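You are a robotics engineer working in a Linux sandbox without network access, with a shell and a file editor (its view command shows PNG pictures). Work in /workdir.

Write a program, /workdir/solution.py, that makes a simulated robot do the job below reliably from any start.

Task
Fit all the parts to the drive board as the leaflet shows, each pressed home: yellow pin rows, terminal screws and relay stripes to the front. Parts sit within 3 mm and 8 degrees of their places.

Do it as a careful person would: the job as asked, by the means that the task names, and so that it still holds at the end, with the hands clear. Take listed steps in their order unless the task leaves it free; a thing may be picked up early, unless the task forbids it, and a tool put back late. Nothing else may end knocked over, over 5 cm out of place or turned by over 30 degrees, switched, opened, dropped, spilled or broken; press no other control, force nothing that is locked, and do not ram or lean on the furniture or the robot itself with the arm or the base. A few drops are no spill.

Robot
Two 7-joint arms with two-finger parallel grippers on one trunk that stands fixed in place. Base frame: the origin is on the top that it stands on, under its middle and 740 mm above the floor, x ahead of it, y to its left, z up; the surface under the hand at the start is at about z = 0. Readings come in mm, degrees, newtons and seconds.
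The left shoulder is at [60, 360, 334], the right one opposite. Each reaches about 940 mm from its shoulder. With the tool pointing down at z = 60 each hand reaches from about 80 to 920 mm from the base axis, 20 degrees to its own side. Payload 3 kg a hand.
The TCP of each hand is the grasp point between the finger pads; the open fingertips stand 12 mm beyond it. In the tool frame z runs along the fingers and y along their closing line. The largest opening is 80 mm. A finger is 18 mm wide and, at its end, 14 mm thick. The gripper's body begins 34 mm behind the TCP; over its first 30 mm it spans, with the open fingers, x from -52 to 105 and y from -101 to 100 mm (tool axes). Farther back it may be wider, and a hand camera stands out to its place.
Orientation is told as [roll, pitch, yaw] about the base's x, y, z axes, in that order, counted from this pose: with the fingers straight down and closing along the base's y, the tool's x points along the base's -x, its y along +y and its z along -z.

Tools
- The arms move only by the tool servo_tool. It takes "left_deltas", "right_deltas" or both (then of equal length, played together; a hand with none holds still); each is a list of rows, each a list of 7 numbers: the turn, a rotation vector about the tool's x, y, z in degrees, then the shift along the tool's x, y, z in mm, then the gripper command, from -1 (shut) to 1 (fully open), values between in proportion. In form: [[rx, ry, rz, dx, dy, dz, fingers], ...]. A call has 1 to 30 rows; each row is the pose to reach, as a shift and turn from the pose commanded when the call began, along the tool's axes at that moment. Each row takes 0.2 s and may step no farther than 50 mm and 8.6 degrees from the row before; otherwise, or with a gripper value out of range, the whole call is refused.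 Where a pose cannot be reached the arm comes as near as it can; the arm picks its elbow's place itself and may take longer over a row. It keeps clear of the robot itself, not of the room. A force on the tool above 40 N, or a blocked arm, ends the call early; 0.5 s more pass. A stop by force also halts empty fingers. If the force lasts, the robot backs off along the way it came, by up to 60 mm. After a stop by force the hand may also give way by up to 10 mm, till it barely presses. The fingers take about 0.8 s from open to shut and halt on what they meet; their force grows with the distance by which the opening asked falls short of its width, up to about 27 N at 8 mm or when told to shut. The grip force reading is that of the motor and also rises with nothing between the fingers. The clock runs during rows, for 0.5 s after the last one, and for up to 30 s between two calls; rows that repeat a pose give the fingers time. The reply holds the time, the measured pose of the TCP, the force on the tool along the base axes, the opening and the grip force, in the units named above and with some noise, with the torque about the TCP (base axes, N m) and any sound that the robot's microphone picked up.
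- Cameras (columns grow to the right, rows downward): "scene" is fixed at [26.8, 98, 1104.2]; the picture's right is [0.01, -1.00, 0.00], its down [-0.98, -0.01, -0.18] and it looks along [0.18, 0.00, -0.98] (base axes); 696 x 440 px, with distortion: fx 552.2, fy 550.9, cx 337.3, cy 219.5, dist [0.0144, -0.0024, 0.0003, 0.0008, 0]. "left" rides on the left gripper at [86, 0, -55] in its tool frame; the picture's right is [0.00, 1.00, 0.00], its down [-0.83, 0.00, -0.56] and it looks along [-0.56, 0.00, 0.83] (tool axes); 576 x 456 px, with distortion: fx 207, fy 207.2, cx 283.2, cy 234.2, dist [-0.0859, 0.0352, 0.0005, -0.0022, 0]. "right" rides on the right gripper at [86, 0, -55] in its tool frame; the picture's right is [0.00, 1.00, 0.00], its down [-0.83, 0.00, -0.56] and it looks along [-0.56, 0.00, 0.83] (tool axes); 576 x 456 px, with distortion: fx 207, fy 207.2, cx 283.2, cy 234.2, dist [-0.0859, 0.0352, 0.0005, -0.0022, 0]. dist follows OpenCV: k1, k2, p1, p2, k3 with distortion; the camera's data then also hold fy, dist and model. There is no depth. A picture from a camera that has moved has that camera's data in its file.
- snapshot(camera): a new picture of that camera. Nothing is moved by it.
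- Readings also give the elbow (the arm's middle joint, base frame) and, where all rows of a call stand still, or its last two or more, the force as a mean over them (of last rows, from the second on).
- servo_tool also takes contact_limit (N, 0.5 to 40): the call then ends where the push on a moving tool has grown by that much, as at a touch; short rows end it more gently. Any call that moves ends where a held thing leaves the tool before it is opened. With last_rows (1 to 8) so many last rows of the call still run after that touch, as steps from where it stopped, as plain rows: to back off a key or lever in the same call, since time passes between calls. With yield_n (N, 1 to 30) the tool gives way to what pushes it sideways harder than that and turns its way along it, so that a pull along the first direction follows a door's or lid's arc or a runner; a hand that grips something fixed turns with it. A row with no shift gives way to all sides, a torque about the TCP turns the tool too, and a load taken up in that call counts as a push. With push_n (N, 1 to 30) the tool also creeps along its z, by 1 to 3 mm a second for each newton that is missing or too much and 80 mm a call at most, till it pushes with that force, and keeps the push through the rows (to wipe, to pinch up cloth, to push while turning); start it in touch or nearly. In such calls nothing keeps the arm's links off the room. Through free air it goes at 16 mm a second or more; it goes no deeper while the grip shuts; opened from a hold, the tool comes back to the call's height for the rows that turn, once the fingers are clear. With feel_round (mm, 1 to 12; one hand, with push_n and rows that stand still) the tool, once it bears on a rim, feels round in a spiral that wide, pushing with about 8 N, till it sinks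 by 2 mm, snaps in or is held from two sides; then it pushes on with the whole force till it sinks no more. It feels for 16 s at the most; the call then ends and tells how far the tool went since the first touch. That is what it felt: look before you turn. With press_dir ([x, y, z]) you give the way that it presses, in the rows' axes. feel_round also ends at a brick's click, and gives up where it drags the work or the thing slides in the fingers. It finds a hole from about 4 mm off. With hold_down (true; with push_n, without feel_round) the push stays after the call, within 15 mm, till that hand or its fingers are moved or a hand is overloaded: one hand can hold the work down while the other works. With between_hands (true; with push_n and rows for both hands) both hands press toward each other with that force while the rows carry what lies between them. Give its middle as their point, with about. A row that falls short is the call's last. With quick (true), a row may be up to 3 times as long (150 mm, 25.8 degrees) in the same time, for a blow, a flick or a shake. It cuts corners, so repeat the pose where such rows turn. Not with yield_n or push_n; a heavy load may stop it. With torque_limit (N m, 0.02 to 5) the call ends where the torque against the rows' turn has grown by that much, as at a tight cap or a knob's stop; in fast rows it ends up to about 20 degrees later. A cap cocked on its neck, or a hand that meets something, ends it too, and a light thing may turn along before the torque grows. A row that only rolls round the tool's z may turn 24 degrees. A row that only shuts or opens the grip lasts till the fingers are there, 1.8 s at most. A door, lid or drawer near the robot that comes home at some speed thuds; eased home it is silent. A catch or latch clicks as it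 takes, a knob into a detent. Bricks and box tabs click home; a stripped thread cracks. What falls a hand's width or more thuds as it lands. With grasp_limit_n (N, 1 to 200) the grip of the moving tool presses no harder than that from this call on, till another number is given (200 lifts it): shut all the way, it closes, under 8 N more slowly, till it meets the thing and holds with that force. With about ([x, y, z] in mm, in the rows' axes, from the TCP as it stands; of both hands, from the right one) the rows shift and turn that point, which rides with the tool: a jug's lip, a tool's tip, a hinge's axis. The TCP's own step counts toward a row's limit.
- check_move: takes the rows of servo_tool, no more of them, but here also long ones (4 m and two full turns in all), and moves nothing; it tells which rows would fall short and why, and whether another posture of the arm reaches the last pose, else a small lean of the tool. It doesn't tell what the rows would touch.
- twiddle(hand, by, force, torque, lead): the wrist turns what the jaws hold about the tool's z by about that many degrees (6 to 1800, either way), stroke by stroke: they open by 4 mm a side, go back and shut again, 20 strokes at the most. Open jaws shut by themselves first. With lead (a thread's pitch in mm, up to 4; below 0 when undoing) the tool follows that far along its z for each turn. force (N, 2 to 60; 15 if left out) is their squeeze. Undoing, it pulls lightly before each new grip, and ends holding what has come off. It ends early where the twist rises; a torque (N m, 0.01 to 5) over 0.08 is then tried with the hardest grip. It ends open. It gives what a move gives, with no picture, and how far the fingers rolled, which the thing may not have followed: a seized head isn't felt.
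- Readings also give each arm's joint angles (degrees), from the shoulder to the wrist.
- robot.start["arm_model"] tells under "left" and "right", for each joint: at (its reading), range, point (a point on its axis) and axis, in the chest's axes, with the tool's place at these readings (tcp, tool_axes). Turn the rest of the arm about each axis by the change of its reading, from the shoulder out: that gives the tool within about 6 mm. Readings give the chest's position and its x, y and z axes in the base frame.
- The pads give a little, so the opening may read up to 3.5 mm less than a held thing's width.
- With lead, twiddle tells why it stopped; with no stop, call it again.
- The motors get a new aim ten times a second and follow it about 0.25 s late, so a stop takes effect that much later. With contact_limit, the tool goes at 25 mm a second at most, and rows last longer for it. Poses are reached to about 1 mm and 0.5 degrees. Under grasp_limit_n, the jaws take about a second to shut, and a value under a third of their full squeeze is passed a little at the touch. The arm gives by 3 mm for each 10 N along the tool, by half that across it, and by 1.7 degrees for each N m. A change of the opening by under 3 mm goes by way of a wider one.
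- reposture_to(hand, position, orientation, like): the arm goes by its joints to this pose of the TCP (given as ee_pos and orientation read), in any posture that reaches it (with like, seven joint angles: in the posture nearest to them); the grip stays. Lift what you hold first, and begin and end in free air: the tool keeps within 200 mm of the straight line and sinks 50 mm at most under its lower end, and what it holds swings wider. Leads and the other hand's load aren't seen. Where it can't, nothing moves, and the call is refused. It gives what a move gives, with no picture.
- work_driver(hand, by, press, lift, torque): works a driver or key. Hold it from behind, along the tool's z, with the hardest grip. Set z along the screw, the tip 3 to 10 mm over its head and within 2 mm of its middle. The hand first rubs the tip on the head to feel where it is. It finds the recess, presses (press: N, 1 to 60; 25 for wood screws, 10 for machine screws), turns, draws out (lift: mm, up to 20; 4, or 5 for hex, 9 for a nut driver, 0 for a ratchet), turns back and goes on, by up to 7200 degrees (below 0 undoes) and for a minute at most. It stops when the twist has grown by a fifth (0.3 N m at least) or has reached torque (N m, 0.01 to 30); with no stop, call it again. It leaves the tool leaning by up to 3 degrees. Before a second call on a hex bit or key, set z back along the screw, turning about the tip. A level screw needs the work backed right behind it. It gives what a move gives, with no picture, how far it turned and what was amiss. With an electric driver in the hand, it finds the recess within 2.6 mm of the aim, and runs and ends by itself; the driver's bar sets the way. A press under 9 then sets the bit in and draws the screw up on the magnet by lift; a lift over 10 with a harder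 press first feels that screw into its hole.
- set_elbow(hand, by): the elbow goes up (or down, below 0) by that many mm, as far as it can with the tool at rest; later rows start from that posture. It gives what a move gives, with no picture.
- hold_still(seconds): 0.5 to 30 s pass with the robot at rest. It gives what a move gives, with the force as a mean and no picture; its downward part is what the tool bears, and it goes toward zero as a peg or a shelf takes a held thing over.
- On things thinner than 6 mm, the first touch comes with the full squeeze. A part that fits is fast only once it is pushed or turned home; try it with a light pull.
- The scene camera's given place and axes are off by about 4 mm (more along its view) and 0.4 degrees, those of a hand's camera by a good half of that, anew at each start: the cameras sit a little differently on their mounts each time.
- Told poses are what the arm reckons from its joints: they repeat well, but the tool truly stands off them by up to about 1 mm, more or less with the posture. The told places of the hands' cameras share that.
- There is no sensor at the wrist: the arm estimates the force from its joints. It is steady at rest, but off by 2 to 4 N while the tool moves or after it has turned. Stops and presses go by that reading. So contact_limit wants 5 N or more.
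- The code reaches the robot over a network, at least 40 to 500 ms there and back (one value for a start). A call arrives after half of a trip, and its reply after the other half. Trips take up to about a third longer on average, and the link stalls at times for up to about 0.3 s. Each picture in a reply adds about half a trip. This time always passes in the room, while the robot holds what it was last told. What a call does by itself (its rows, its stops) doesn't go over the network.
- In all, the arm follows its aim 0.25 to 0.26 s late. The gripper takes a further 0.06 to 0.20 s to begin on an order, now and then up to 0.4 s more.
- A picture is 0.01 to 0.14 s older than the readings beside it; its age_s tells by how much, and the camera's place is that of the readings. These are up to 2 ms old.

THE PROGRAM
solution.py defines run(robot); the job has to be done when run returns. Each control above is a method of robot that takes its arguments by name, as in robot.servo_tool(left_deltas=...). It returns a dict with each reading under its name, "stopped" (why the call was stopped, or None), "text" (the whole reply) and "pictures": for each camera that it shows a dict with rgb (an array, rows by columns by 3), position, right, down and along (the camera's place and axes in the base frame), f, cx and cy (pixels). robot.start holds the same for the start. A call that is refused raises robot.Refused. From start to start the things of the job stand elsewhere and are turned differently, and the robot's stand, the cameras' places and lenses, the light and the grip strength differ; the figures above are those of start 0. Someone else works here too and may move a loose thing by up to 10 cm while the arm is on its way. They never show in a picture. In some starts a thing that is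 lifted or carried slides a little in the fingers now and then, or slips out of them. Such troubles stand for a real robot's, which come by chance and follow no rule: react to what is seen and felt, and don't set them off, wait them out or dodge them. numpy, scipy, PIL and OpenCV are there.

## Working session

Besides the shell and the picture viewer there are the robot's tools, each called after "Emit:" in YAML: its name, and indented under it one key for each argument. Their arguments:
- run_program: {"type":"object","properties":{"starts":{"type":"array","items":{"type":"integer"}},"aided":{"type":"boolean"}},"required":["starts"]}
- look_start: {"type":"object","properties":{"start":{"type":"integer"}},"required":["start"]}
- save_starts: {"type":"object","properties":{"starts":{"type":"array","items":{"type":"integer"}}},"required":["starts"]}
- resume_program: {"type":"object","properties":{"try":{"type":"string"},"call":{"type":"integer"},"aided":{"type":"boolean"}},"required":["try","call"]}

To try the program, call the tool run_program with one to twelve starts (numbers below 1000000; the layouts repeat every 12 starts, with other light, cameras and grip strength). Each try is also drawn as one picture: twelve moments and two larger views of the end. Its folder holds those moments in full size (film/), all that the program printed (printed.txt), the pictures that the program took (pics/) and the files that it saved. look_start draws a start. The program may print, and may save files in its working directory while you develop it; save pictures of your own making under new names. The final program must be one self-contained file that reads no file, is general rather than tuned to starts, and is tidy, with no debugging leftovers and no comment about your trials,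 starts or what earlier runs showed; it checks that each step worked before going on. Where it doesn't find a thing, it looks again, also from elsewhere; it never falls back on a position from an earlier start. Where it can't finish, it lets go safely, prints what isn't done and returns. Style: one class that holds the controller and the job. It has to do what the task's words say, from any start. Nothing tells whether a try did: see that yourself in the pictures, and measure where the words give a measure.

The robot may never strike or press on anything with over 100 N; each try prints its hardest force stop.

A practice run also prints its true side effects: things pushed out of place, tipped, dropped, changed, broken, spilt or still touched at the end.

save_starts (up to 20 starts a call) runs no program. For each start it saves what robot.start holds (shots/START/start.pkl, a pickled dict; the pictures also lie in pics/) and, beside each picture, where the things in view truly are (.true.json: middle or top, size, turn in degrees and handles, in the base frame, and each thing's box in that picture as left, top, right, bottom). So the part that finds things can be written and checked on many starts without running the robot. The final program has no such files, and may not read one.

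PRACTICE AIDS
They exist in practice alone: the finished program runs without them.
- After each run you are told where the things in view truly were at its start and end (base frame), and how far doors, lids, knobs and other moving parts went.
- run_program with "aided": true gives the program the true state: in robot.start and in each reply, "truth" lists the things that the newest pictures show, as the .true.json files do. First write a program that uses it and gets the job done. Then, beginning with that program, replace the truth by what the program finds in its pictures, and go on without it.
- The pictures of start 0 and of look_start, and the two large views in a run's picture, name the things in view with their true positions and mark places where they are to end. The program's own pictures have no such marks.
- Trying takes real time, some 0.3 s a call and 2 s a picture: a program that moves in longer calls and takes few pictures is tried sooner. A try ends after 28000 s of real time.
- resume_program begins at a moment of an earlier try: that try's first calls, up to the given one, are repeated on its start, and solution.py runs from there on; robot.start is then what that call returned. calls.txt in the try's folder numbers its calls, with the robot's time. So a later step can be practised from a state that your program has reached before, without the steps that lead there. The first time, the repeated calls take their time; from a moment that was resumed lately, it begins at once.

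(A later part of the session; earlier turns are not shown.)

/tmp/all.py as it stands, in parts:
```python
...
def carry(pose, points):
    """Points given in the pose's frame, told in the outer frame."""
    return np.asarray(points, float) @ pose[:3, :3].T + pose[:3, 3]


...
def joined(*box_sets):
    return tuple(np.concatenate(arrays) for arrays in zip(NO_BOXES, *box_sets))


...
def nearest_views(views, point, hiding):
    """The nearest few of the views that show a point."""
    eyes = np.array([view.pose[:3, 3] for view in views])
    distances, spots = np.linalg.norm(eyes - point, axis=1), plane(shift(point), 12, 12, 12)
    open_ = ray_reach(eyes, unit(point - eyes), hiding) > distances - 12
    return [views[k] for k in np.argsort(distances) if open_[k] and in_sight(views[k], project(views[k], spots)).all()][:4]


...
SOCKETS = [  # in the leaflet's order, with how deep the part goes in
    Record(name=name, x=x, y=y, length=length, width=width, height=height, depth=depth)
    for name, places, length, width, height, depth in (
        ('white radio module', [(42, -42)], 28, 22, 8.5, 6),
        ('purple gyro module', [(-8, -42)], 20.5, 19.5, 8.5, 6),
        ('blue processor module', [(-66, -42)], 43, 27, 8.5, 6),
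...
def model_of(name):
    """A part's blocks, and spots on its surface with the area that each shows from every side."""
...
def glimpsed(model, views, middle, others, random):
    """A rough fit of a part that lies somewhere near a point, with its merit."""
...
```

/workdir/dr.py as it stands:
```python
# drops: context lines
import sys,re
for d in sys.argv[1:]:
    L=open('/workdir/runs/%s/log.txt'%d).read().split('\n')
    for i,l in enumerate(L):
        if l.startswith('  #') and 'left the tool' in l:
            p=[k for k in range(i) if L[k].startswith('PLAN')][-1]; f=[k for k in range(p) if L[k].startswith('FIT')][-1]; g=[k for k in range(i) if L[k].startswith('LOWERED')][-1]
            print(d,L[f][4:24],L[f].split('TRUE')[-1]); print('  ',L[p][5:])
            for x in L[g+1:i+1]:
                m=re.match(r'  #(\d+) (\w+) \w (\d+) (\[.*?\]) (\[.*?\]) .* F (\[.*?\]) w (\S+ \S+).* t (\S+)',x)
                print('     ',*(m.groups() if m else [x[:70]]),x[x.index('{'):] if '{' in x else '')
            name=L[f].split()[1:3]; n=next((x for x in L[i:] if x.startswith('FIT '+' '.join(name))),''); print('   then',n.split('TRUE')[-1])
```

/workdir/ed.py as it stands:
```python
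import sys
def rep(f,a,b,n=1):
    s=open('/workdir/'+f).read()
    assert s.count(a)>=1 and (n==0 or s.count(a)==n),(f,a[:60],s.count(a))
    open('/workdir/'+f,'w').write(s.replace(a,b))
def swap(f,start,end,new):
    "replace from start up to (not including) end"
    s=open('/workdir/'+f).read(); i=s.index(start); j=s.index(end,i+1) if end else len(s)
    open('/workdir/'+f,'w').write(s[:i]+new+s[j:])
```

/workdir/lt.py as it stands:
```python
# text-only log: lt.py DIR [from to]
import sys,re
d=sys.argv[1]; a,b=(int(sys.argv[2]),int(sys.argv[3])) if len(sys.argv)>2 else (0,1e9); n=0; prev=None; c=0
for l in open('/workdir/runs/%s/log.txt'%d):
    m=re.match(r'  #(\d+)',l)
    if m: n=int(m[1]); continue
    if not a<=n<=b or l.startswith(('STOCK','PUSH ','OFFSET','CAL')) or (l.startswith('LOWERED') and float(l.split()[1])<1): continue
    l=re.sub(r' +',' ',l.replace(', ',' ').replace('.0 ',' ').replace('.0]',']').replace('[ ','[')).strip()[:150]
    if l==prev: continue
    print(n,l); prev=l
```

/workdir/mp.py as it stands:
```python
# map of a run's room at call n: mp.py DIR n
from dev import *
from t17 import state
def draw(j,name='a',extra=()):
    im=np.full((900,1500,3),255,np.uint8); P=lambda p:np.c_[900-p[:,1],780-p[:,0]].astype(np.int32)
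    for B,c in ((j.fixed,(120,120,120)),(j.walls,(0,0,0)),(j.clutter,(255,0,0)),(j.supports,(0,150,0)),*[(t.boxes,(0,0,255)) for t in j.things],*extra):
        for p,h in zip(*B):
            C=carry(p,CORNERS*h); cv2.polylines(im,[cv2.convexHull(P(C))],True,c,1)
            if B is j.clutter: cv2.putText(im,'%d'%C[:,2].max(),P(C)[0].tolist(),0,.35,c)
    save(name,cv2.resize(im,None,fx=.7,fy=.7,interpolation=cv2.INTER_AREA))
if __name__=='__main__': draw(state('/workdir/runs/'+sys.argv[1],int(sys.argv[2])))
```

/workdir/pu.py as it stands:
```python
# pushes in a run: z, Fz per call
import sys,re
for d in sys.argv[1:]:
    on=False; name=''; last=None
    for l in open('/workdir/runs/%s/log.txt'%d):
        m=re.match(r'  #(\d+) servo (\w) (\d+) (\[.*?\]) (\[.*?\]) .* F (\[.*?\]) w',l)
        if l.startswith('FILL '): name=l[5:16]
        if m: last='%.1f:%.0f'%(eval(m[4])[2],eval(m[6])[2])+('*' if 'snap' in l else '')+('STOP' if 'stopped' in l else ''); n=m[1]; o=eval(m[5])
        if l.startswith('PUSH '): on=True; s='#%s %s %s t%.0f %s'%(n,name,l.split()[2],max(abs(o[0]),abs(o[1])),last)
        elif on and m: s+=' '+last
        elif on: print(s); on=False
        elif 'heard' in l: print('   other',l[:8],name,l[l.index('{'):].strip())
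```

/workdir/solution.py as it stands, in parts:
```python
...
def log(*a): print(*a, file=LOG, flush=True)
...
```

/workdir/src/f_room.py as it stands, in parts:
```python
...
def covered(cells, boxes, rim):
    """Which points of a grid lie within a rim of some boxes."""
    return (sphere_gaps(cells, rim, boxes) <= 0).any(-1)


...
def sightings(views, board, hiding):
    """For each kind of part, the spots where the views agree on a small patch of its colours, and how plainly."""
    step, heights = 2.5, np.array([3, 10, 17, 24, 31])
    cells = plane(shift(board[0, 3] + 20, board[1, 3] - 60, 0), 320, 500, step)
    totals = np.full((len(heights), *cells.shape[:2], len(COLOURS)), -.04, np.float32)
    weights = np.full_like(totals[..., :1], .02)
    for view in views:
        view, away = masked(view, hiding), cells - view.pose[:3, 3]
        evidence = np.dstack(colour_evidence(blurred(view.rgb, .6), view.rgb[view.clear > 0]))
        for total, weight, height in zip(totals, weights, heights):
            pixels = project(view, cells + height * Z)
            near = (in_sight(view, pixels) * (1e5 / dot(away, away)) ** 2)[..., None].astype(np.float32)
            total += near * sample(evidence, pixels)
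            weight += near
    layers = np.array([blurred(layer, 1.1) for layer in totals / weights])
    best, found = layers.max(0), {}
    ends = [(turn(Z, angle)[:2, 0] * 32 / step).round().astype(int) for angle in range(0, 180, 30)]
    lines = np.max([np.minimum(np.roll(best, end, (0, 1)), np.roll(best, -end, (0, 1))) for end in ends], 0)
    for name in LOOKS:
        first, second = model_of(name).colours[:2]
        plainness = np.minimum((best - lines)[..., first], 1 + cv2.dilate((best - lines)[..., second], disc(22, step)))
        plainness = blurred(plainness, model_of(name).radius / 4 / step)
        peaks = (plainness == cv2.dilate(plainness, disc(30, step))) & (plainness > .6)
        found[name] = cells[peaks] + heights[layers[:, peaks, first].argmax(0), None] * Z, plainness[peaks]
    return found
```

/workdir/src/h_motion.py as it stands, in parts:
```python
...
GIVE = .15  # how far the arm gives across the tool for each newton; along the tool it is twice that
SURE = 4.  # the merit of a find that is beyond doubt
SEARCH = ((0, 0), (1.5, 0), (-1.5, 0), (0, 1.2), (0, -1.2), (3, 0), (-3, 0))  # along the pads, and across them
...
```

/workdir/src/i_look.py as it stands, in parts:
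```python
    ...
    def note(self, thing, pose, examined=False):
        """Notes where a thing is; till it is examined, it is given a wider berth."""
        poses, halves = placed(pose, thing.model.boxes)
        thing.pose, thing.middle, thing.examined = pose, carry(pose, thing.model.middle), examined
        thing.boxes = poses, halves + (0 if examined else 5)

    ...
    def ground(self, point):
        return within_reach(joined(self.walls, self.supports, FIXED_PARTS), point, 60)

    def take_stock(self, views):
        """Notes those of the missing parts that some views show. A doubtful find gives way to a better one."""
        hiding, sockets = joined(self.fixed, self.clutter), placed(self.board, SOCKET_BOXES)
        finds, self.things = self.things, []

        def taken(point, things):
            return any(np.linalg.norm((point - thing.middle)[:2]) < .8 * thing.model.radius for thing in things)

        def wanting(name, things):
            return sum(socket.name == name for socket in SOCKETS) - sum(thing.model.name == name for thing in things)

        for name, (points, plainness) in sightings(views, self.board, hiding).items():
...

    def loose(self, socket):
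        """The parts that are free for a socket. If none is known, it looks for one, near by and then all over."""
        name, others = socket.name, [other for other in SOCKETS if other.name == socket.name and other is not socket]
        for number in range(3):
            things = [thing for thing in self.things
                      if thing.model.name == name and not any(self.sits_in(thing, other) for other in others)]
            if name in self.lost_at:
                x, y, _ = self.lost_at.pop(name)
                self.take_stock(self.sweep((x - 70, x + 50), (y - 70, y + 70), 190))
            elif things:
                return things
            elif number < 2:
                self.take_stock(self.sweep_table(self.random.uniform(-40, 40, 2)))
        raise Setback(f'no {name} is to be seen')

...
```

```bash
cd /workdir && cat > a.py <<'EOF'
from ed import *
f='src/f_room.py'
rep(f,'''plainness[peaks]
    return found''','''plainness[peaks]
    ends = carry(board, np.array(list(itertools.product((-133, 133), range(-77, 78, 22), [0]))))
    points, plainness = found['black relay']  # it doesn't stand out on the dark ends of the board's base plate
    return {**found, 'black relay': (np.r_[points, ends], np.r_[plainness, np.full(len(ends), 1.5)])}''')
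f='src/i_look.py'
swap(f,"        finds, self.things = ","    def loose(",'''        finds = self.things

        def taken(point, things):
            return any(np.linalg.norm((point - thing.middle)[:2]) < .8 * thing.model.radius for thing in things)

        def wanting(name, things):
            return sum(socket.name == name for socket in SOCKETS) - sum(thing.model.name == name for thing in things)

        def best_finds(least_merit):
            things = []
            for find in sorted(finds, key=lambda find: -find.merit):
                free = wanting(find.model.name, things) and not taken(find.middle, things)
                things += [find] if find.merit == np.inf or (free and find.merit > least_merit) else []
            return things

        for name, (points, plainness) in sightings(views, self.board, hiding).items():
            plainness -= 1.5 * covered(points, sockets, 10) + covered(points, self.clutter, 0)
            plainness -= 3 * sum(np.linalg.norm((points - spot)[:, :2], axis=1) < 20 for spot in self.mistakes[name])
            enough = len(finds) + 3 * wanting(name, best_finds(SURE))
            for index in np.argsort(-plainness)[:32]:
                point, sure = points[index], best_finds(SURE)
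                if len(finds) >= enough and (plainness[index] < 1 or not wanting(name, sure)):
                    break
                showing = nearest_views(views, point, joined(hiding, self.walls, self.supports))
                if showing and not taken(point, best_finds(1.5 * SURE)):
                    fit = glimpsed(model_of(name), showing, point, self.ground(point), self.random)
                    finds.append(Record(model=fit.model, merit=fit.merit + plainness[index] / 2,
                                        snapped=False, moves=0, presses=0, setbacks=0))
                    self.note(finds[-1], fit.pose)
        self.things = best_finds(1)

''')
rep('src/h_motion.py',"SURE = 4.","SURE = 3.")
EOF
python3 a.py; sh mk.sh e10.py; time python3 t14.py 15;  python3 t14.py 18 5
```

```text
L1 15 59s [1.9 2.2 2.4 2.5]
   off black relay [373. -25.   7.] 3.1 [390.0, 7.0, 24.0]
   miss black relay [390.0, 7.0, 24.0] sight [397.   7.  22.] pl 1.5 rank 7 views 4 (array([382.,  16.,  12.]), 0.0, 0.1, 0.1)
L0 15 61s [1.7 2.1 2.5 2.6]
L2 15 35s [1.4 1.6 2.8 3. ]
L3 15 61s [1.9 2.  2.6 2.7]
L4 15 65s [2.1 2.3 2.9 3.2]
L5 15 65s [2.  2.1 2.3 3. ]
L6 15 54s [1.9 2.1 2.3 2.5]
L7 15 74s [1.7 1.8 2.2 2.3]
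   off red driver module [366. 527.  20.] 2.8 [366.0, 526.0, 11.0]
L8 15 64s [1.7 2.1 2.2 2.5]
L9 15 57s [1.1 1.8 1.9 2.2]
   off purple gyro module [263. 601.  21.] 2.2 [260.0, 606.0, 5.0]
L10 15 62s [2.  2.3 2.3 2.3]
   off purple gyro module [428. 436.  13.] 2.0 [429.0, 437.0, 5.0]
L11 15 62s [1.9 2.  2.2 2.3]
   off purple gyro module [148. 479.  20.] 3.1 [139.0, 478.0, 5.0]
L5 14 63s [2.  2.2 2.4 2.7]
   miss purple gyro module [132.0, 468.0, 5.0] sight [337. 470.   3.] pl 0.7 rank 6 views 0 []
real	6m50.112s
user	12m42.083s
sys	0m2.538s
```

Emit:
run_program:
  starts: [105,106,107,113,108]
  aided: true

```text
start 105: the program ran to its end; ended at 2333 s after 1075 calls; force stops 0; side effects: none; picture: runs/019_start105/film.png
truly, at the start (base frame, mm): blue processor module middle [456.0, 445.0, 7.0], turned -126.0 degrees; purple gyro module middle [260.0, 606.0, 5.0], turned -158.0 degrees; white radio module middle [554.0, 458.0, 6.0], turned 116.0 degrees; red driver module middle [334.0, 397.0, 11.0], turned -79.0 degrees; green terminal plug middle [468.0, -58.0, 10.0], turned 24.0 degrees; red driver module middle [394.0, 635.0, 7.0], turned 85.0 degrees; green terminal plug middle [249.0, 87.0, 10.0], turned 110.0 degrees; red driver module middle [248.0, 398.0, 11.0], turned -89.0 degrees; green terminal plug middle [479.0, 141.0, 10.0], turned 87.0 degrees; orange terminal plug middle [310.0, 87.0, 10.0], turned 168.0 degrees; black relay middle [376.0, 30.0, 23.0], turned -90.0 degrees; black relay middle [413.0, -146.0, 18.0], turned -91.0 degrees; red blade fuse middle [214.0, 187.0, 2.0], turned -84.0 degrees; blue blade fuse middle [108.0, 19.0, 2.0], turned 176.0 degrees; yellow blade fuse middle [178.0, 205.0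, 2.0], turned -150.0 degrees; leaflet middle [630.0, 179.0, 133.0], turned -92.0 degrees
truly, at the end (base frame, mm): blue processor module middle [278.0, 306.0, 31.0], turned -90.0 degrees; purple gyro module middle [278.0, 249.0, 29.0], turned -90.0 degrees; white radio module middle [278.0, 198.0, 30.0], turned -90.0 degrees; red driver module middle [328.0, 324.0, 35.0], turned -90.0 degrees; green terminal plug middle [374.0, 244.0, 32.0], turned -90.0 degrees; red driver module middle [328.0, 244.0, 35.0], turned -90.0 degrees; green terminal plug middle [374.0, 284.0, 32.0], turned -90.0 degrees; red driver module middle [328.0, 284.0, 35.0], turned -90.0 degrees; green terminal plug middle [374.0, 324.0, 32.0], turned -90.0 degrees; orange terminal plug middle [374.0, 150.0, 32.0], turned -90.0 degrees; black relay middle [372.0, 198.0, 40.0], turned -89.0 degrees; black relay middle [328.0, 198.0, 40.0], turned -90.0 degrees; red blade fuse middle [338.0, 150.0, 33.0], turned 90.0 degrees; blue blade fuse middle [306.0, 150.0, 34.0], turned -90.0 degrees; yellow blade fuse middle [274.0, 151.0, 34.0], turned 90.0 degrees

start 106: the program ran to its end; ended at 1931 s after 897 calls; force stops 0; side effects: none; picture: runs/019_start106/film.png
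truly, at the start (base frame, mm): blue processor module middle [454.0, 364.0, 7.0], turned -80.0 degrees; purple gyro module middle [429.0, 437.0, 5.0], turned 172.0 degrees; white radio module middle [150.0, 225.0, 6.0], turned -70.0 degrees; red driver module middle [455.0, 558.0, 11.0], turned -147.0 degrees; green terminal plug middle [337.0, -144.0, 10.0], turned -109.0 degrees; red driver module middle [440.0, 246.0, 11.0], turned 151.0 degrees; green terminal plug middle [270.0, 106.0, 16.0], turned -105.0 degrees; red driver module middle [361.0, 602.0, 7.0], turned 15.0 degrees; green terminal plug middle [429.0, -174.0, 10.0], turned -6.0 degrees; orange terminal plug middle [177.0, -172.0, 10.0], turned -140.0 degrees; black relay middle [444.0, 169.0, 18.0], turned -41.0 degrees; black relay middle [376.0, -22.0, 23.0], turned 90.0 degrees; red blade fuse middle [458.0, 2.0, 2.0], turned 173.0 degrees; blue blade fuse middle [376.0, -144.0, 2.0], turned -25.0 degrees; yellow blade fuse middle [118.0, 95.0, 2.0], turned -20.0 degrees; module pad middle [303.0, 492.0, 7.0], turned -86.0 degrees
truly, at the end (base frame, mm): blue processor module middle [278.0, 306.0, 31.0], turned -90.0 degrees; purple gyro module middle [278.0, 248.0, 30.0], turned -90.0 degrees; white radio module middle [278.0, 198.0, 30.0], turned -90.0 degrees; red driver module middle [328.0, 284.0, 35.0], turned -90.0 degrees; green terminal plug middle [374.0, 284.0, 32.0], turned -90.0 degrees; red driver module middle [328.0, 324.0, 35.0], turned -90.0 degrees; green terminal plug middle [374.0, 324.0, 32.0], turned -90.0 degrees; red driver module middle [328.0, 244.0, 35.0], turned -90.0 degrees; green terminal plug middle [374.0, 244.0, 32.0], turned -90.0 degrees; orange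 terminal plug middle [374.0, 150.0, 32.0], turned -90.0 degrees; black relay middle [372.0, 198.0, 40.0], turned -90.0 degrees; black relay middle [329.0, 198.0, 41.0], turned -90.0 degrees; red blade fuse middle [338.0, 150.0, 33.0], turned 90.0 degrees; blue blade fuse middle [306.0, 150.0, 34.0], turned 90.0 degrees; yellow blade fuse middle [274.0, 150.0, 34.0], turned 90.0 degrees

start 107: the program ran to its end; ended at 2756 s after 1238 calls; force stops 0; side effects: none; picture: runs/019_start107/film.png
truly, at the start (base frame, mm): blue processor module middle [180.0, 213.0, 7.0], turned -29.0 degrees; red driver module middle [305.0, 393.0, 11.0], turned 30.0 degrees; green terminal plug middle [434.0, 214.0, 10.0], turned -173.0 degrees; red driver module middle [442.0, 586.0, 11.0], turned 0.0 degrees; green terminal plug middle [157.0, -34.0, 10.0], turned -125.0 degrees; red driver module middle [328.0, 611.0, 11.0], turned -1.0 degrees; green terminal plug middle [205.0, -67.0, 10.0], turned -9.0 degrees; orange terminal plug middle [171.0, -96.0, 10.0], turned 84.0 degrees; black relay middle [381.0, 110.0, 24.0], turned -56.0 degrees; black relay middle [376.0, -22.0, 23.0], turned 90.0 degrees; red blade fuse middle [455.0, 12.0, 2.0], turned 78.0 degrees; blue blade fuse middle [454.0, 171.0, 2.0], turned 55.0 degrees; yellow blade fuse middle [201.0, -148.0, 2.0], turned 162.0 degrees; module pad middle [320.0, 502.0, 7.0], turned -90.0 degrees; leaflet middle [617.0, 288.0, 133.0], turned -93.0 degrees; slotted pad middle [320.0, -22.0, 8.0], turned -90.0 degrees
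truly, at the end (base frame, mm): blue processor module middle [278.0, 307.0, 31.0], turned -90.0 degrees; purple gyro module middle [278.0, 248.0, 29.0], turned -89.0 degrees; white radio module middle [278.0, 198.0, 30.0], turned -90.0 degrees; red driver module middle [328.0, 324.0, 35.0], turned -90.0 degrees; green terminal plug middle [374.0, 324.0, 32.0], turned -90.0 degrees; red driver module middle [328.0, 284.0, 35.0], turned -90.0 degrees; green terminal plug middle [374.0, 285.0, 32.0], turned -90.0 degrees; red driver module middle [328.0, 244.0, 35.0], turned -90.0 degrees; green terminal plug middle [374.0, 245.0, 32.0], turned -90.0 degrees; orange terminal plug middle [374.0, 150.0, 32.0], turned -90.0 degrees; black relay middle [372.0, 198.0, 40.0], turned -90.0 degrees; black relay middle [328.0, 198.0, 40.0], turned -90.0 degrees; red blade fuse middle [338.0, 150.0, 34.0], turned -90.0 degrees; blue blade fuse middle [306.0, 151.0, 34.0], turned -90.0 degrees; yellow blade fuse middle [274.0, 150.0, 34.0], turned 90.0 degrees

start 113: the program ran to its end; ended at 2033 s after 962 calls; force stops 0; side effects: none; picture: runs/019_start113/film.png
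truly, at the start (base frame, mm): blue processor module middle [350.0, 458.0, 21.0], turned -14.0 degrees; white radio module middle [198.0, 277.0, 6.0], turned -31.0 degrees; red driver module middle [419.0, 597.0, 11.0], turned -91.0 degrees; green terminal plug middle [185.0, -171.0, 10.0], turned 23.0 degrees; red driver module middle [447.0, 417.0, 11.0], turned -25.0 degrees; green terminal plug middle [252.0, 99.0, 16.0], turned -120.0 degrees; red driver module middle [452.0, 519.0, 11.0], turned -8.0 degrees; green terminal plug middle [409.0, -111.0, 10.0], turned 140.0 degrees; orange terminal plug middle [440.0, 21.0, 10.0], turned 14.0 degrees; black relay middle [342.0, 102.0, 24.0], turned -101.0 degrees; black relay middle [336.0, -47.0, 23.0], turned 86.0 degrees; red blade fuse middle [402.0, 30.0, 2.0], turned 133.0 degrees; blue blade fuse middle [446.0, -48.0, 2.0], turned 97.0 degrees; yellow blade fuse middle [154.0, 83.0, 2.0], turned 134.0 degrees; leaflet middle [586.0, 161.0, 133.0], turned -92.0 degrees; module pad middle [320.0, 502.0, 7.0], turned -90.0 degrees
truly, at the end (base frame, mm): blue processor module middle [278.0, 306.0, 31.0], turned -90.0 degrees; purple gyro module middle [278.0, 248.0, 29.0], turned -90.0 degrees; white radio module middle [278.0, 198.0, 31.0], turned -90.0 degrees; red driver module middle [328.0, 244.0, 35.0], turned -90.0 degrees; green terminal plug middle [374.0, 244.0, 32.0], turned -90.0 degrees; red driver module middle [328.0, 324.0, 35.0], turned -90.0 degrees; green terminal plug middle [374.0, 324.0, 32.0], turned -90.0 degrees; red driver module middle [328.0, 284.0, 34.0], turned -90.0 degrees; green terminal plug middle [374.0, 285.0, 32.0], turned -90.0 degrees; orange terminal plug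 middle [374.0, 150.0, 32.0], turned -90.0 degrees; black relay middle [372.0, 198.0, 40.0], turned -90.0 degrees; black relay middle [327.0, 198.0, 41.0], turned -90.0 degrees; red blade fuse middle [338.0, 150.0, 33.0], turned -90.0 degrees; blue blade fuse middle [306.0, 151.0, 34.0], turned 90.0 degrees; yellow blade fuse middle [274.0, 150.0, 34.0], turned 90.0 degrees

start 108: the program ran to its end; ended at 1894 s after 944 calls; force stops 0; side effects: none; picture: runs/019_start108/film.png
truly, at the start (base frame, mm): blue processor module middle [225.0, 228.0, 20.0], turned -19.0 degrees; purple gyro module middle [417.0, 501.0, 5.0], turned 83.0 degrees; red driver module middle [445.0, 360.0, 11.0], turned 20.0 degrees; green terminal plug middle [214.0, 157.0, 6.0], turned 84.0 degrees; red driver module middle [442.0, 452.0, 11.0], turned -9.0 degrees; green terminal plug middle [256.0, -167.0, 10.0], turned -68.0 degrees; red driver module middle [418.0, 19.0, 11.0], turned 131.0 degrees; green terminal plug middle [149.0, 106.0, 10.0], turned 160.0 degrees; orange terminal plug middle [185.0, -167.0, 10.0], turned 58.0 degrees; black relay middle [428.0, -66.0, 23.0], turned -90.0 degrees; black relay middle [426.0, -244.0, 18.0], turned -82.0 degrees; red blade fuse middle [290.0, -275.0, 2.0], turned 140.0 degrees; blue blade fuse middle [475.0, -54.0, 2.0], turned -94.0 degrees; yellow blade fuse middle [417.0, 45.0, 2.0], turned 43.0 degrees; leaflet middle [584.0, 209.0, 133.0], turned -87.0 degrees; module pad middle [320.0, 402.0, 7.0], turned -90.0 degrees
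truly, at the end (base frame, mm): blue processor module middle [278.0, 206.0, 30.0], turned -90.0 degrees; purple gyro module middle [278.0, 148.0, 28.0], turned -91.0 degrees; white radio module middle [278.0, 98.0, 31.0], turned -90.0 degrees; red driver module middle [328.0, 224.0, 35.0], turned -90.0 degrees; green terminal plug middle [374.0, 224.0, 33.0], turned -89.0 degrees; red driver module middle [328.0, 144.0, 35.0], turned -90.0 degrees; green terminal plug middle [374.0, 144.0, 32.0], turned -90.0 degrees; red driver module middle [328.0, 184.0, 35.0], turned -90.0 degrees; green terminal plug middle [374.0, 184.0, 32.0], turned -90.0 degrees; orange terminal plug middle [374.0, 50.0, 32.0], turned -90.0 degrees; black relay middle [372.0, 98.0, 40.0], turned -90.0 degrees; black relay middle [328.0, 98.0, 40.0], turned -90.0 degrees; red blade fuse middle [338.0, 50.0, 33.0], turned 90.0 degrees; blue blade fuse middle [306.0, 51.0, 34.0], turned -90.0 degrees; yellow blade fuse middle [274.0, 50.0, 34.0], turned 90.0 degrees
```

```bash
cd /workdir; cp solution.py v/solution_019.py; cp -r src v/src_019; cat > sb.sh <<'EOF'
# setbacks per start of a run: sh sb.sh 019
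for d in runs/$1_start*; do b=${d#runs/}; echo "== $b $(grep '  #' $d/log.txt | tail -1 | sed 's/.* t / t /') pushes $(grep -c '^PUSHED' $d/log.txt) plans $(grep -c '^PLAN' $d/log.txt)"; python3 lt.py $b | grep "SETBACK\|PRESS\|UNFILLED\|NUDGE\|Error" | sed 's/SETBACK //; s/stopped in row.*hand): //; s/; the commanded.*//' | cut -c1-120 | uniq -c -f1 | sed 's/^ *//' | head -${2:-16}; done
EOF
sh sb.sh 019
```

```text
== 019_start105  t 2333.3 1846 454  pushes 23 plans 23
1 102 no camera can get a view
1 125 the white radio module is not where it was seen
1 134 no camera can get a view
1 282 PRESS
1 408 the right arm stopped: the held thing left the tool
1 619 the red driver module has moved
== 019_start106  t 1930.8 1614 407  pushes 15 plans 20
1 101 no camera can get a view
== 019_start107  t 2756.2 2241 657  pushes 15 plans 23
1 100 no camera can get a view
1 254 the purple gyro module has moved
1 265 the purple gyro module is not where it was seen
1 331 no camera can get a view
1 379 no blue processor module is to be seen
1 379 UNFILLED blue processor module
1 509 the left arm stopped: stopped (left hand): the held thing left the tool
1 690 the fingers missed the blue blade fuse
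1 709 the blue blade fuse is not where it was seen
1 718 no camera can get a view
2 737 the blue blade fuse is not where it was seen
1 782 no camera can get a view
== 019_start108  t 1893.6 1612 434  pushes 15 plans 23
1 85 no camera can get a view
1 254 the right arm stopped: the held thing left the tool
1 464 the fingers missed the yellow blade fuse
1 472 the yellow blade fuse is not where it was seen
1 500 the fingers missed the yellow blade fuse
== 019_start113  t 2032.7 1791 517  pushes 15 plans 22
1 103 no camera can get a view
1 196 the left arm stopped: the held thing left the tool
2 663 the red blade fuse has moved
```

```bash
cd /workdir && python3 lt.py 019_start107 | grep "STOCK" | cut -c1-90; python3 t14.py 19 11; python3 lt.py 019_start107 660 800 | grep -v "LOWERED\|OFFSET\|STOCK" | cut -c1-150
```

```text
L11 15 62s [1.4 1.5 1.9 2.4]
   off blue blade fuse [191. 200.  10.] 3.4 [454.0, 171.0, 2.0]
   miss blue blade fuse [454.0, 171.0, 2.0] sight [457. 170.   3.] pl 1.9 rank 2 views 4 (array([454., 171.,   2.]), 2.3, 3.2, 0.6)
672 FIT blue blade fuse e1 c-0.1 r0.84 a5 [169.4 220.8 11.2] [52.8 97.5] TRUE [454 171 2] 55 87
682 FIT blue blade fuse e1 c0.1 r0.00 a1 [169.2 222.8 9.4] [68.1 108.6] TRUE [454 171 2] 55 87
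682 PLAN right x c14.3 w2.1 width 18.5 G [0. 11. 11.3] [24 0.3 s51]>[1 0.2 s12] @[264 15 16] t86
687 AGAIN d [0.4 0. 0.2] r [0.3 -0.1 -0.7] e0.8 c-0.1 [168.8 223. 9.4] [68.9 108.6] TRUE [454 171 2] 55 87
690 SETBACK the fingers missed the blue blade fuse
701 FIT blue blade fuse e1.3 c0.1 r0.91 a4 [168. 218.2 10.6] [-109.6 99.8] TRUE [454 171 2] 55 87
709 FIT blue blade fuse e1.2 c0.2 r0.78 a4 [169.8 220.8 10.8] [53. 95.5] TRUE [454 171 2] 55 87
709 SETBACK the blue blade fuse is not where it was seen
718 SETBACK no camera can get a view
729 FIT blue blade fuse e0.7 c0.3 r0.00 a4 [190.3 207.4 12. ] [69.5 107.6] TRUE [454 171 2] 55 87
737 FIT blue blade fuse e0.7 c0.5 r0.00 a4 [189.3 206.9 10.6] [73.7 97.9] TRUE [454 171 2] 55 87
737 SETBACK the blue blade fuse is not where it was seen
757 FIT blue blade fuse e0.6 c0.4 r0.73 a0 rest [196.7 201. 10. ] [-113.9 0. ] TRUE [454 171 2] 55 87
761 FIT blue blade fuse e0.4 c0.5 r0.92 a1 rest [197.6 202. 6.6] [-115.8 0. ] TRUE [454 171 2] 55 87
761 SETBACK the blue blade fuse is not where it was seen
782 SETBACK no camera can get a view
```

```bash
cd /workdir && python3 pu.py 019_start105 | grep -v '\*' | cut -c1-200; python3 lt.py 019_start105 236 300 | grep -v "LOWERED\|STOCK" | cut -c1-150;  python3 dr.py 019_start105 019_start108 019_start113 | tr -d , | cut -c1-150
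```

```text
#220 purple gyro 0 t26 48.2:-1 45.9:-0 45.1:7 45.0:16 45.0:19 45.1:0
#229 purple gyro 0 t27 47.6:1 45.4:2 44.9:11 45.0:15 45.0:22 45.3:0
#238 purple gyro 0 t27 46.4:2 45.2:6 45.1:17 45.1:21 45.2:2
#246 purple gyro 0 t27 47.2:1 44.9:3 44.8:11 44.8:16 44.7:22 44.8:4
#255 purple gyro 0 t28 47.5:1 45.1:3 45.0:12 45.0:19 45.4:1
#263 purple gyro 0 t27 48.1:0 45.7:0 42.4:0 39.7:0 39.1:8 39.0:12 38.9:20 39.3:1
#285 purple gyro 0 t0 48.9:-2 46.4:0 46.1:8 45.9:10 45.9:13 45.9:15 45.8:19 46.2:6
#486 red driver  0 t46 56.2:0 54.0:0 52.0:-0 49.1:-0 48.5:4 48.2:12 48.1:16 48.1:19 48.5:4
242 PUSHED 1.3
242 AGAIN held d [0. -0.1 0. ] r [-0. -0.1 0. ] e2.4 c0.1 [278.2 248.3 35.1] [-89.8 0.6] TRUE [278 249 35] -90 1
251 PUSHED 2.5
251 AGAIN held d [-0.2 -0.4 -0.3] r [-0. 0.3 -0. ] e2.4 c0.1 [278.1 246.5 35. ] [-89.8 0.5] TRUE [278 247 35] -90 1
259 PUSHED 2.5
259 AGAIN held d [0.2 0.3 0.3] r [-0. -0.1 0.1] e2.4 c0 [278.3 249.5 35.3] [-89.9 0.4] TRUE [278 250 35] -90 1
270 PUSHED 9.2
270 AGAIN held d [0.1 -0. 0.2] r [-0. -0.9 -0. ] e1.4 c0.2 [275.7 247.8 29. ] [-89.9 0.7] TRUE [276 248 29] -90 1
282 FIT purple gyro module e1.3 c1.4 r0.62 a0 rest [275.4 248. 29.4] [-90.3 0.7] TRUE [275 248 29] -90 0
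282 PRESS
292 PUSHED 3.1
298 FIT purple gyro module e1.3 c1.3 r0.66 a0 rest [274.9 247.9 29.4] [-90.4 0. ] TRUE [275 248 29] -90 0
298 PLAN right y c2.3 w1.7 width 17.8 G [-1. 0. 19.3] [0 0.2 s15]>[0 0.4 s15] SOCKET
019_start105 red driver module e1  [334.0 397.0 11.0] -79.0 0
   right y c2.9 w1.9 width 9.0 G [ 5.2  0.  24.3] [-5 0.0 s16]>[-5 0.1 s14] SOCKET
      406 servo 1 [334.8 391.8 23.8] [0.1 -5.0 100.4] [0.7 -0.1 -0.7] 8.1 36.2 887.8 
      407 servo 5 [334.9 391.6 54.1] [0.1 -5.0 100.4] [-0.3 -0.1 -1.1] 8.1 36.1 889.6 
      408 servo 8 [327.8 318.5 77.9] [-0.3 -5.4 89.6] [1.2 0.8 -0.7] 0.0 28.4 892.1 
   then  [287.0 399.0 11.0] 165.0 180
019_start108 blue processor modul  [225.0 228.0 20.0] -19.0 5
   right y c2.7 w1.6 width 25.4 G [-0.2  0.  19.3] [-1 0.0 s20]>[-5 0.4 s13] SOCKET
      252 servo 1 [224.3 228.4 33.8] [-0.3 -1.0 161.2] [-0.4 -0.2 2.8] 24.4 37.8 485.6 
      253 servo 7 [223.4 228.3 33.5] [-0.5 -0.6 161.0] [9.2 3.2 2.5] 24.4 38.3 487.6 
      254 servo 5 [218.1 228.3 47.0] [-0.3 -1.0 161.2] [-1.7 -0.5 2.6] 0.0 30.1 488.9 
   then  [218.0 228.0 10.0] -32.0 15
019_start113 purple gyro module e  [132.0 468.0 5.0] 77.0 0
   left x c20.7 w3.8 width 21.0 G [ 0.   3.5 19.5] [50 3.0 s131]>[50 2.8 s26] skew30 @[152 200   0] t0
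      194 servo 1 [129.0 467.6 19.9] [-0.2 50.1 16.0] [-1.5 -1.2 4.7] 21.8 23.7 405.7 
      195 servo 6 [128.8 467.4 48.3] [-0.1 50.1 16.2] [0.1 -0.5 -2.3] 20.9 23.7 407.7 
      196 servo 27 [237.1 332.2 72.1] [0.2 50.2 -37.1] [-1.3 -1.6 0.7] 0.0 19.1 411.8 {'heard': 'thud'}
   then  [304.0 284.0 27.0] -10.0 180
```

```bash
cd /workdir; ls; wc -l src/*.py; cat mk.sh; cat e10.py
```

```text
a.py
ba.py
core.py
dev.py
devwrap.py
dr.py
e1.py
e10.py
e11.py
e2.py
e3.py
e4.py
e5.py
e6.py
e7.py
e8.py
e9.py
ed.py
fits.pkl
glimpse.pkl
good.pkl
kin.py
lg.py
lt.py
mk.sh
mock.py
motion0.py
mp.py
pics
pu.py
reach.py
refits.pkl
runs
sb.sh
sf.py
shots
show.py
sight.pkl
solution.py
src
start0
t1.py
t10.py
t11.py
t12.py
t13.py
t14.py
t15.py
t16.py
t17.py
t18.py
t19.py
t2.py
t20.py
t21.py
t3.py
t4.py
t5.py
t6.py
t7.py
t8.py
t9.py
top.txt
tr.py
truth.pkl
truthlit.py
v
worlds.pkl
   338 src/a_geometry.py
    83 src/b_camera.py
    92 src/c_board.py
   111 src/d_parts.py
   312 src/e_vision.py
   217 src/f_room.py
   108 src/g_grasps.py
   281 src/h_motion.py
   229 src/i_look.py
    92 src/j_plan.py
   230 src/k_handle.py
  2093 total
cat src/*.py devwrap.py truthlit.py "$1" > solution.py

def wrap(name, after=None, before=None):
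    inner = getattr(Assembler, name)
    def method(self, *a, **kw):
        if before: before(self, *a, **kw)
        r = inner(self, *a, **kw)
        if after: after(self, r, *a, **kw)
        return r
    setattr(Dev, name, method)
def yt(P): return np.degrees([np.arctan2(P[1, 0], P[0, 0]), np.arccos(np.clip(P[2, 2], -1, 1))])
def versus(j, model, pose):
    c = carry(pose, model.middle); T = [t for t in j.robot.truth or [] if t['name'] == model.name]
    t = min(T, key=lambda t: np.linalg.norm(c - t['centre']), default=None)
    return '%s %s' % (c.round(1), yt(pose).round(1)) + (' TRUE %s %s %s' % (t['centre'], t['yaw'], t['tilt']) if t else '')
def tilt(T): return np.degrees(np.arccos(min(1, -T[2, 2]))) * np.sign(T[2, 0])
def desc(p):
    g = p.start.grasps; i = p.index; G = g.poses[i]
    return '%s %s c%.1f w%.1f width %.1f G %s [%.0f %.1f s%.0f]>[%.0f %.1f s%.0f]' % (p.arm.name, 'xyz'[np.abs(G[:3, 1]).argmax()], p.cost, g.weakness[i], g.width[i], G[:3, 3], *[x for s in (p.start, p.goal) for x in (tilt(s.pose @ G), s.costs[i], s.strains[p.arm.name, g.way[i]])]) + (' skew%d' % p.start.skew if p.start.skew else '') + (' SOCKET' if p.goal.in_socket else ' @%s t%.0f' % (p.goal.pose[:3, 3].round().astype(int), yt(p.goal.pose)[1]))
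def stock(j, r, views):
    j.event('stock', views=views, truth=j.robot.truth)
    for t in j.things:
        if not t.examined and not getattr(t, 'told', 0): t.told = 1; log('STOCK', t.model.name, t.middle, '%.1f' % t.merit)
wrap('take_stock', stock)
wrap('fill', before=lambda j, s: log('FILL', s.name, s.x, s.y), after=lambda j, r, s: log('FILLED' if r else 'UNFILLED', s.name))
wrap('plan', lambda j, r, t, s: log('PLAN', desc(r)), lambda j, t, s: j.event('plan', thing=t, socket=s, bare=j.bare, arm=j.arm.name, joints=[j.reading[h + '_joint angles'] for h in HANDS]))
def again(j, f, view, model, pose, doubt, axes=np.eye(4)):
    T = j.tool(); d = inverse(T)[:3, :3] @ (carry(f.pose, model.middle) - carry(pose, model.middle)); r = inverse(T)[:3, :3] @ rotation_vector(f.pose @ inverse(pose))
    log('AGAIN', 'held' if j.arm.held else '', 'd', d, 'r', r, 'e%.1f c%.1f' % (f.edges, f.colour), versus(j, model, f.pose))
    j.event('again', view=view, model=model, pose=pose, fit=f, tool=T, width=j.width(), held=bool(j.arm.held), truth=j.robot.truth)
wrap('seen_again', again)
wrap('board_offset', lambda j, r, v: log('OFFSET', r.round(2), len(find_labels(v, j.board, 3))))
wrap('push', lambda j, r, d: log('PUSHED %.1f' % (j.top - r[2, 3]), j.last_sound), lambda j, d: (setattr(j, 'top', j.tool()[2, 3]), log('PUSH', d, 0)))
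wrap('lower', lambda j, r, g: log('LOWERED %.1f' % r))
wrap('press', before=lambda j, t, s: log('PRESS'))
wrap('calibrate', lambda j, r: log('CAL', j.arm.name, show(j.arm.frame), show(j.arm.mount), show(j.board)))
_fitted = fitted
def fitted(model, views, middle, others, random, expected):
    f = _fitted(model, views, middle, others, random, expected)
    log('FIT', model.name, 'e%.1f c%.1f r%.2f a%.0f' % (f.edges, f.colour, f.rival, f.amiss), 'rest' * f.resting, versus(JOB, model, f.pose))
    JOB.event('fit', views=views, middle=middle, fit=f, expected=expected, model=model, truth=JOB.robot.truth)
    return f
def run(robot):
    global JOB
    JOB = Dev(robot)
    try: JOB.work()
    except Exception:
        import traceback; log(traceback.format_exc()); raise
```

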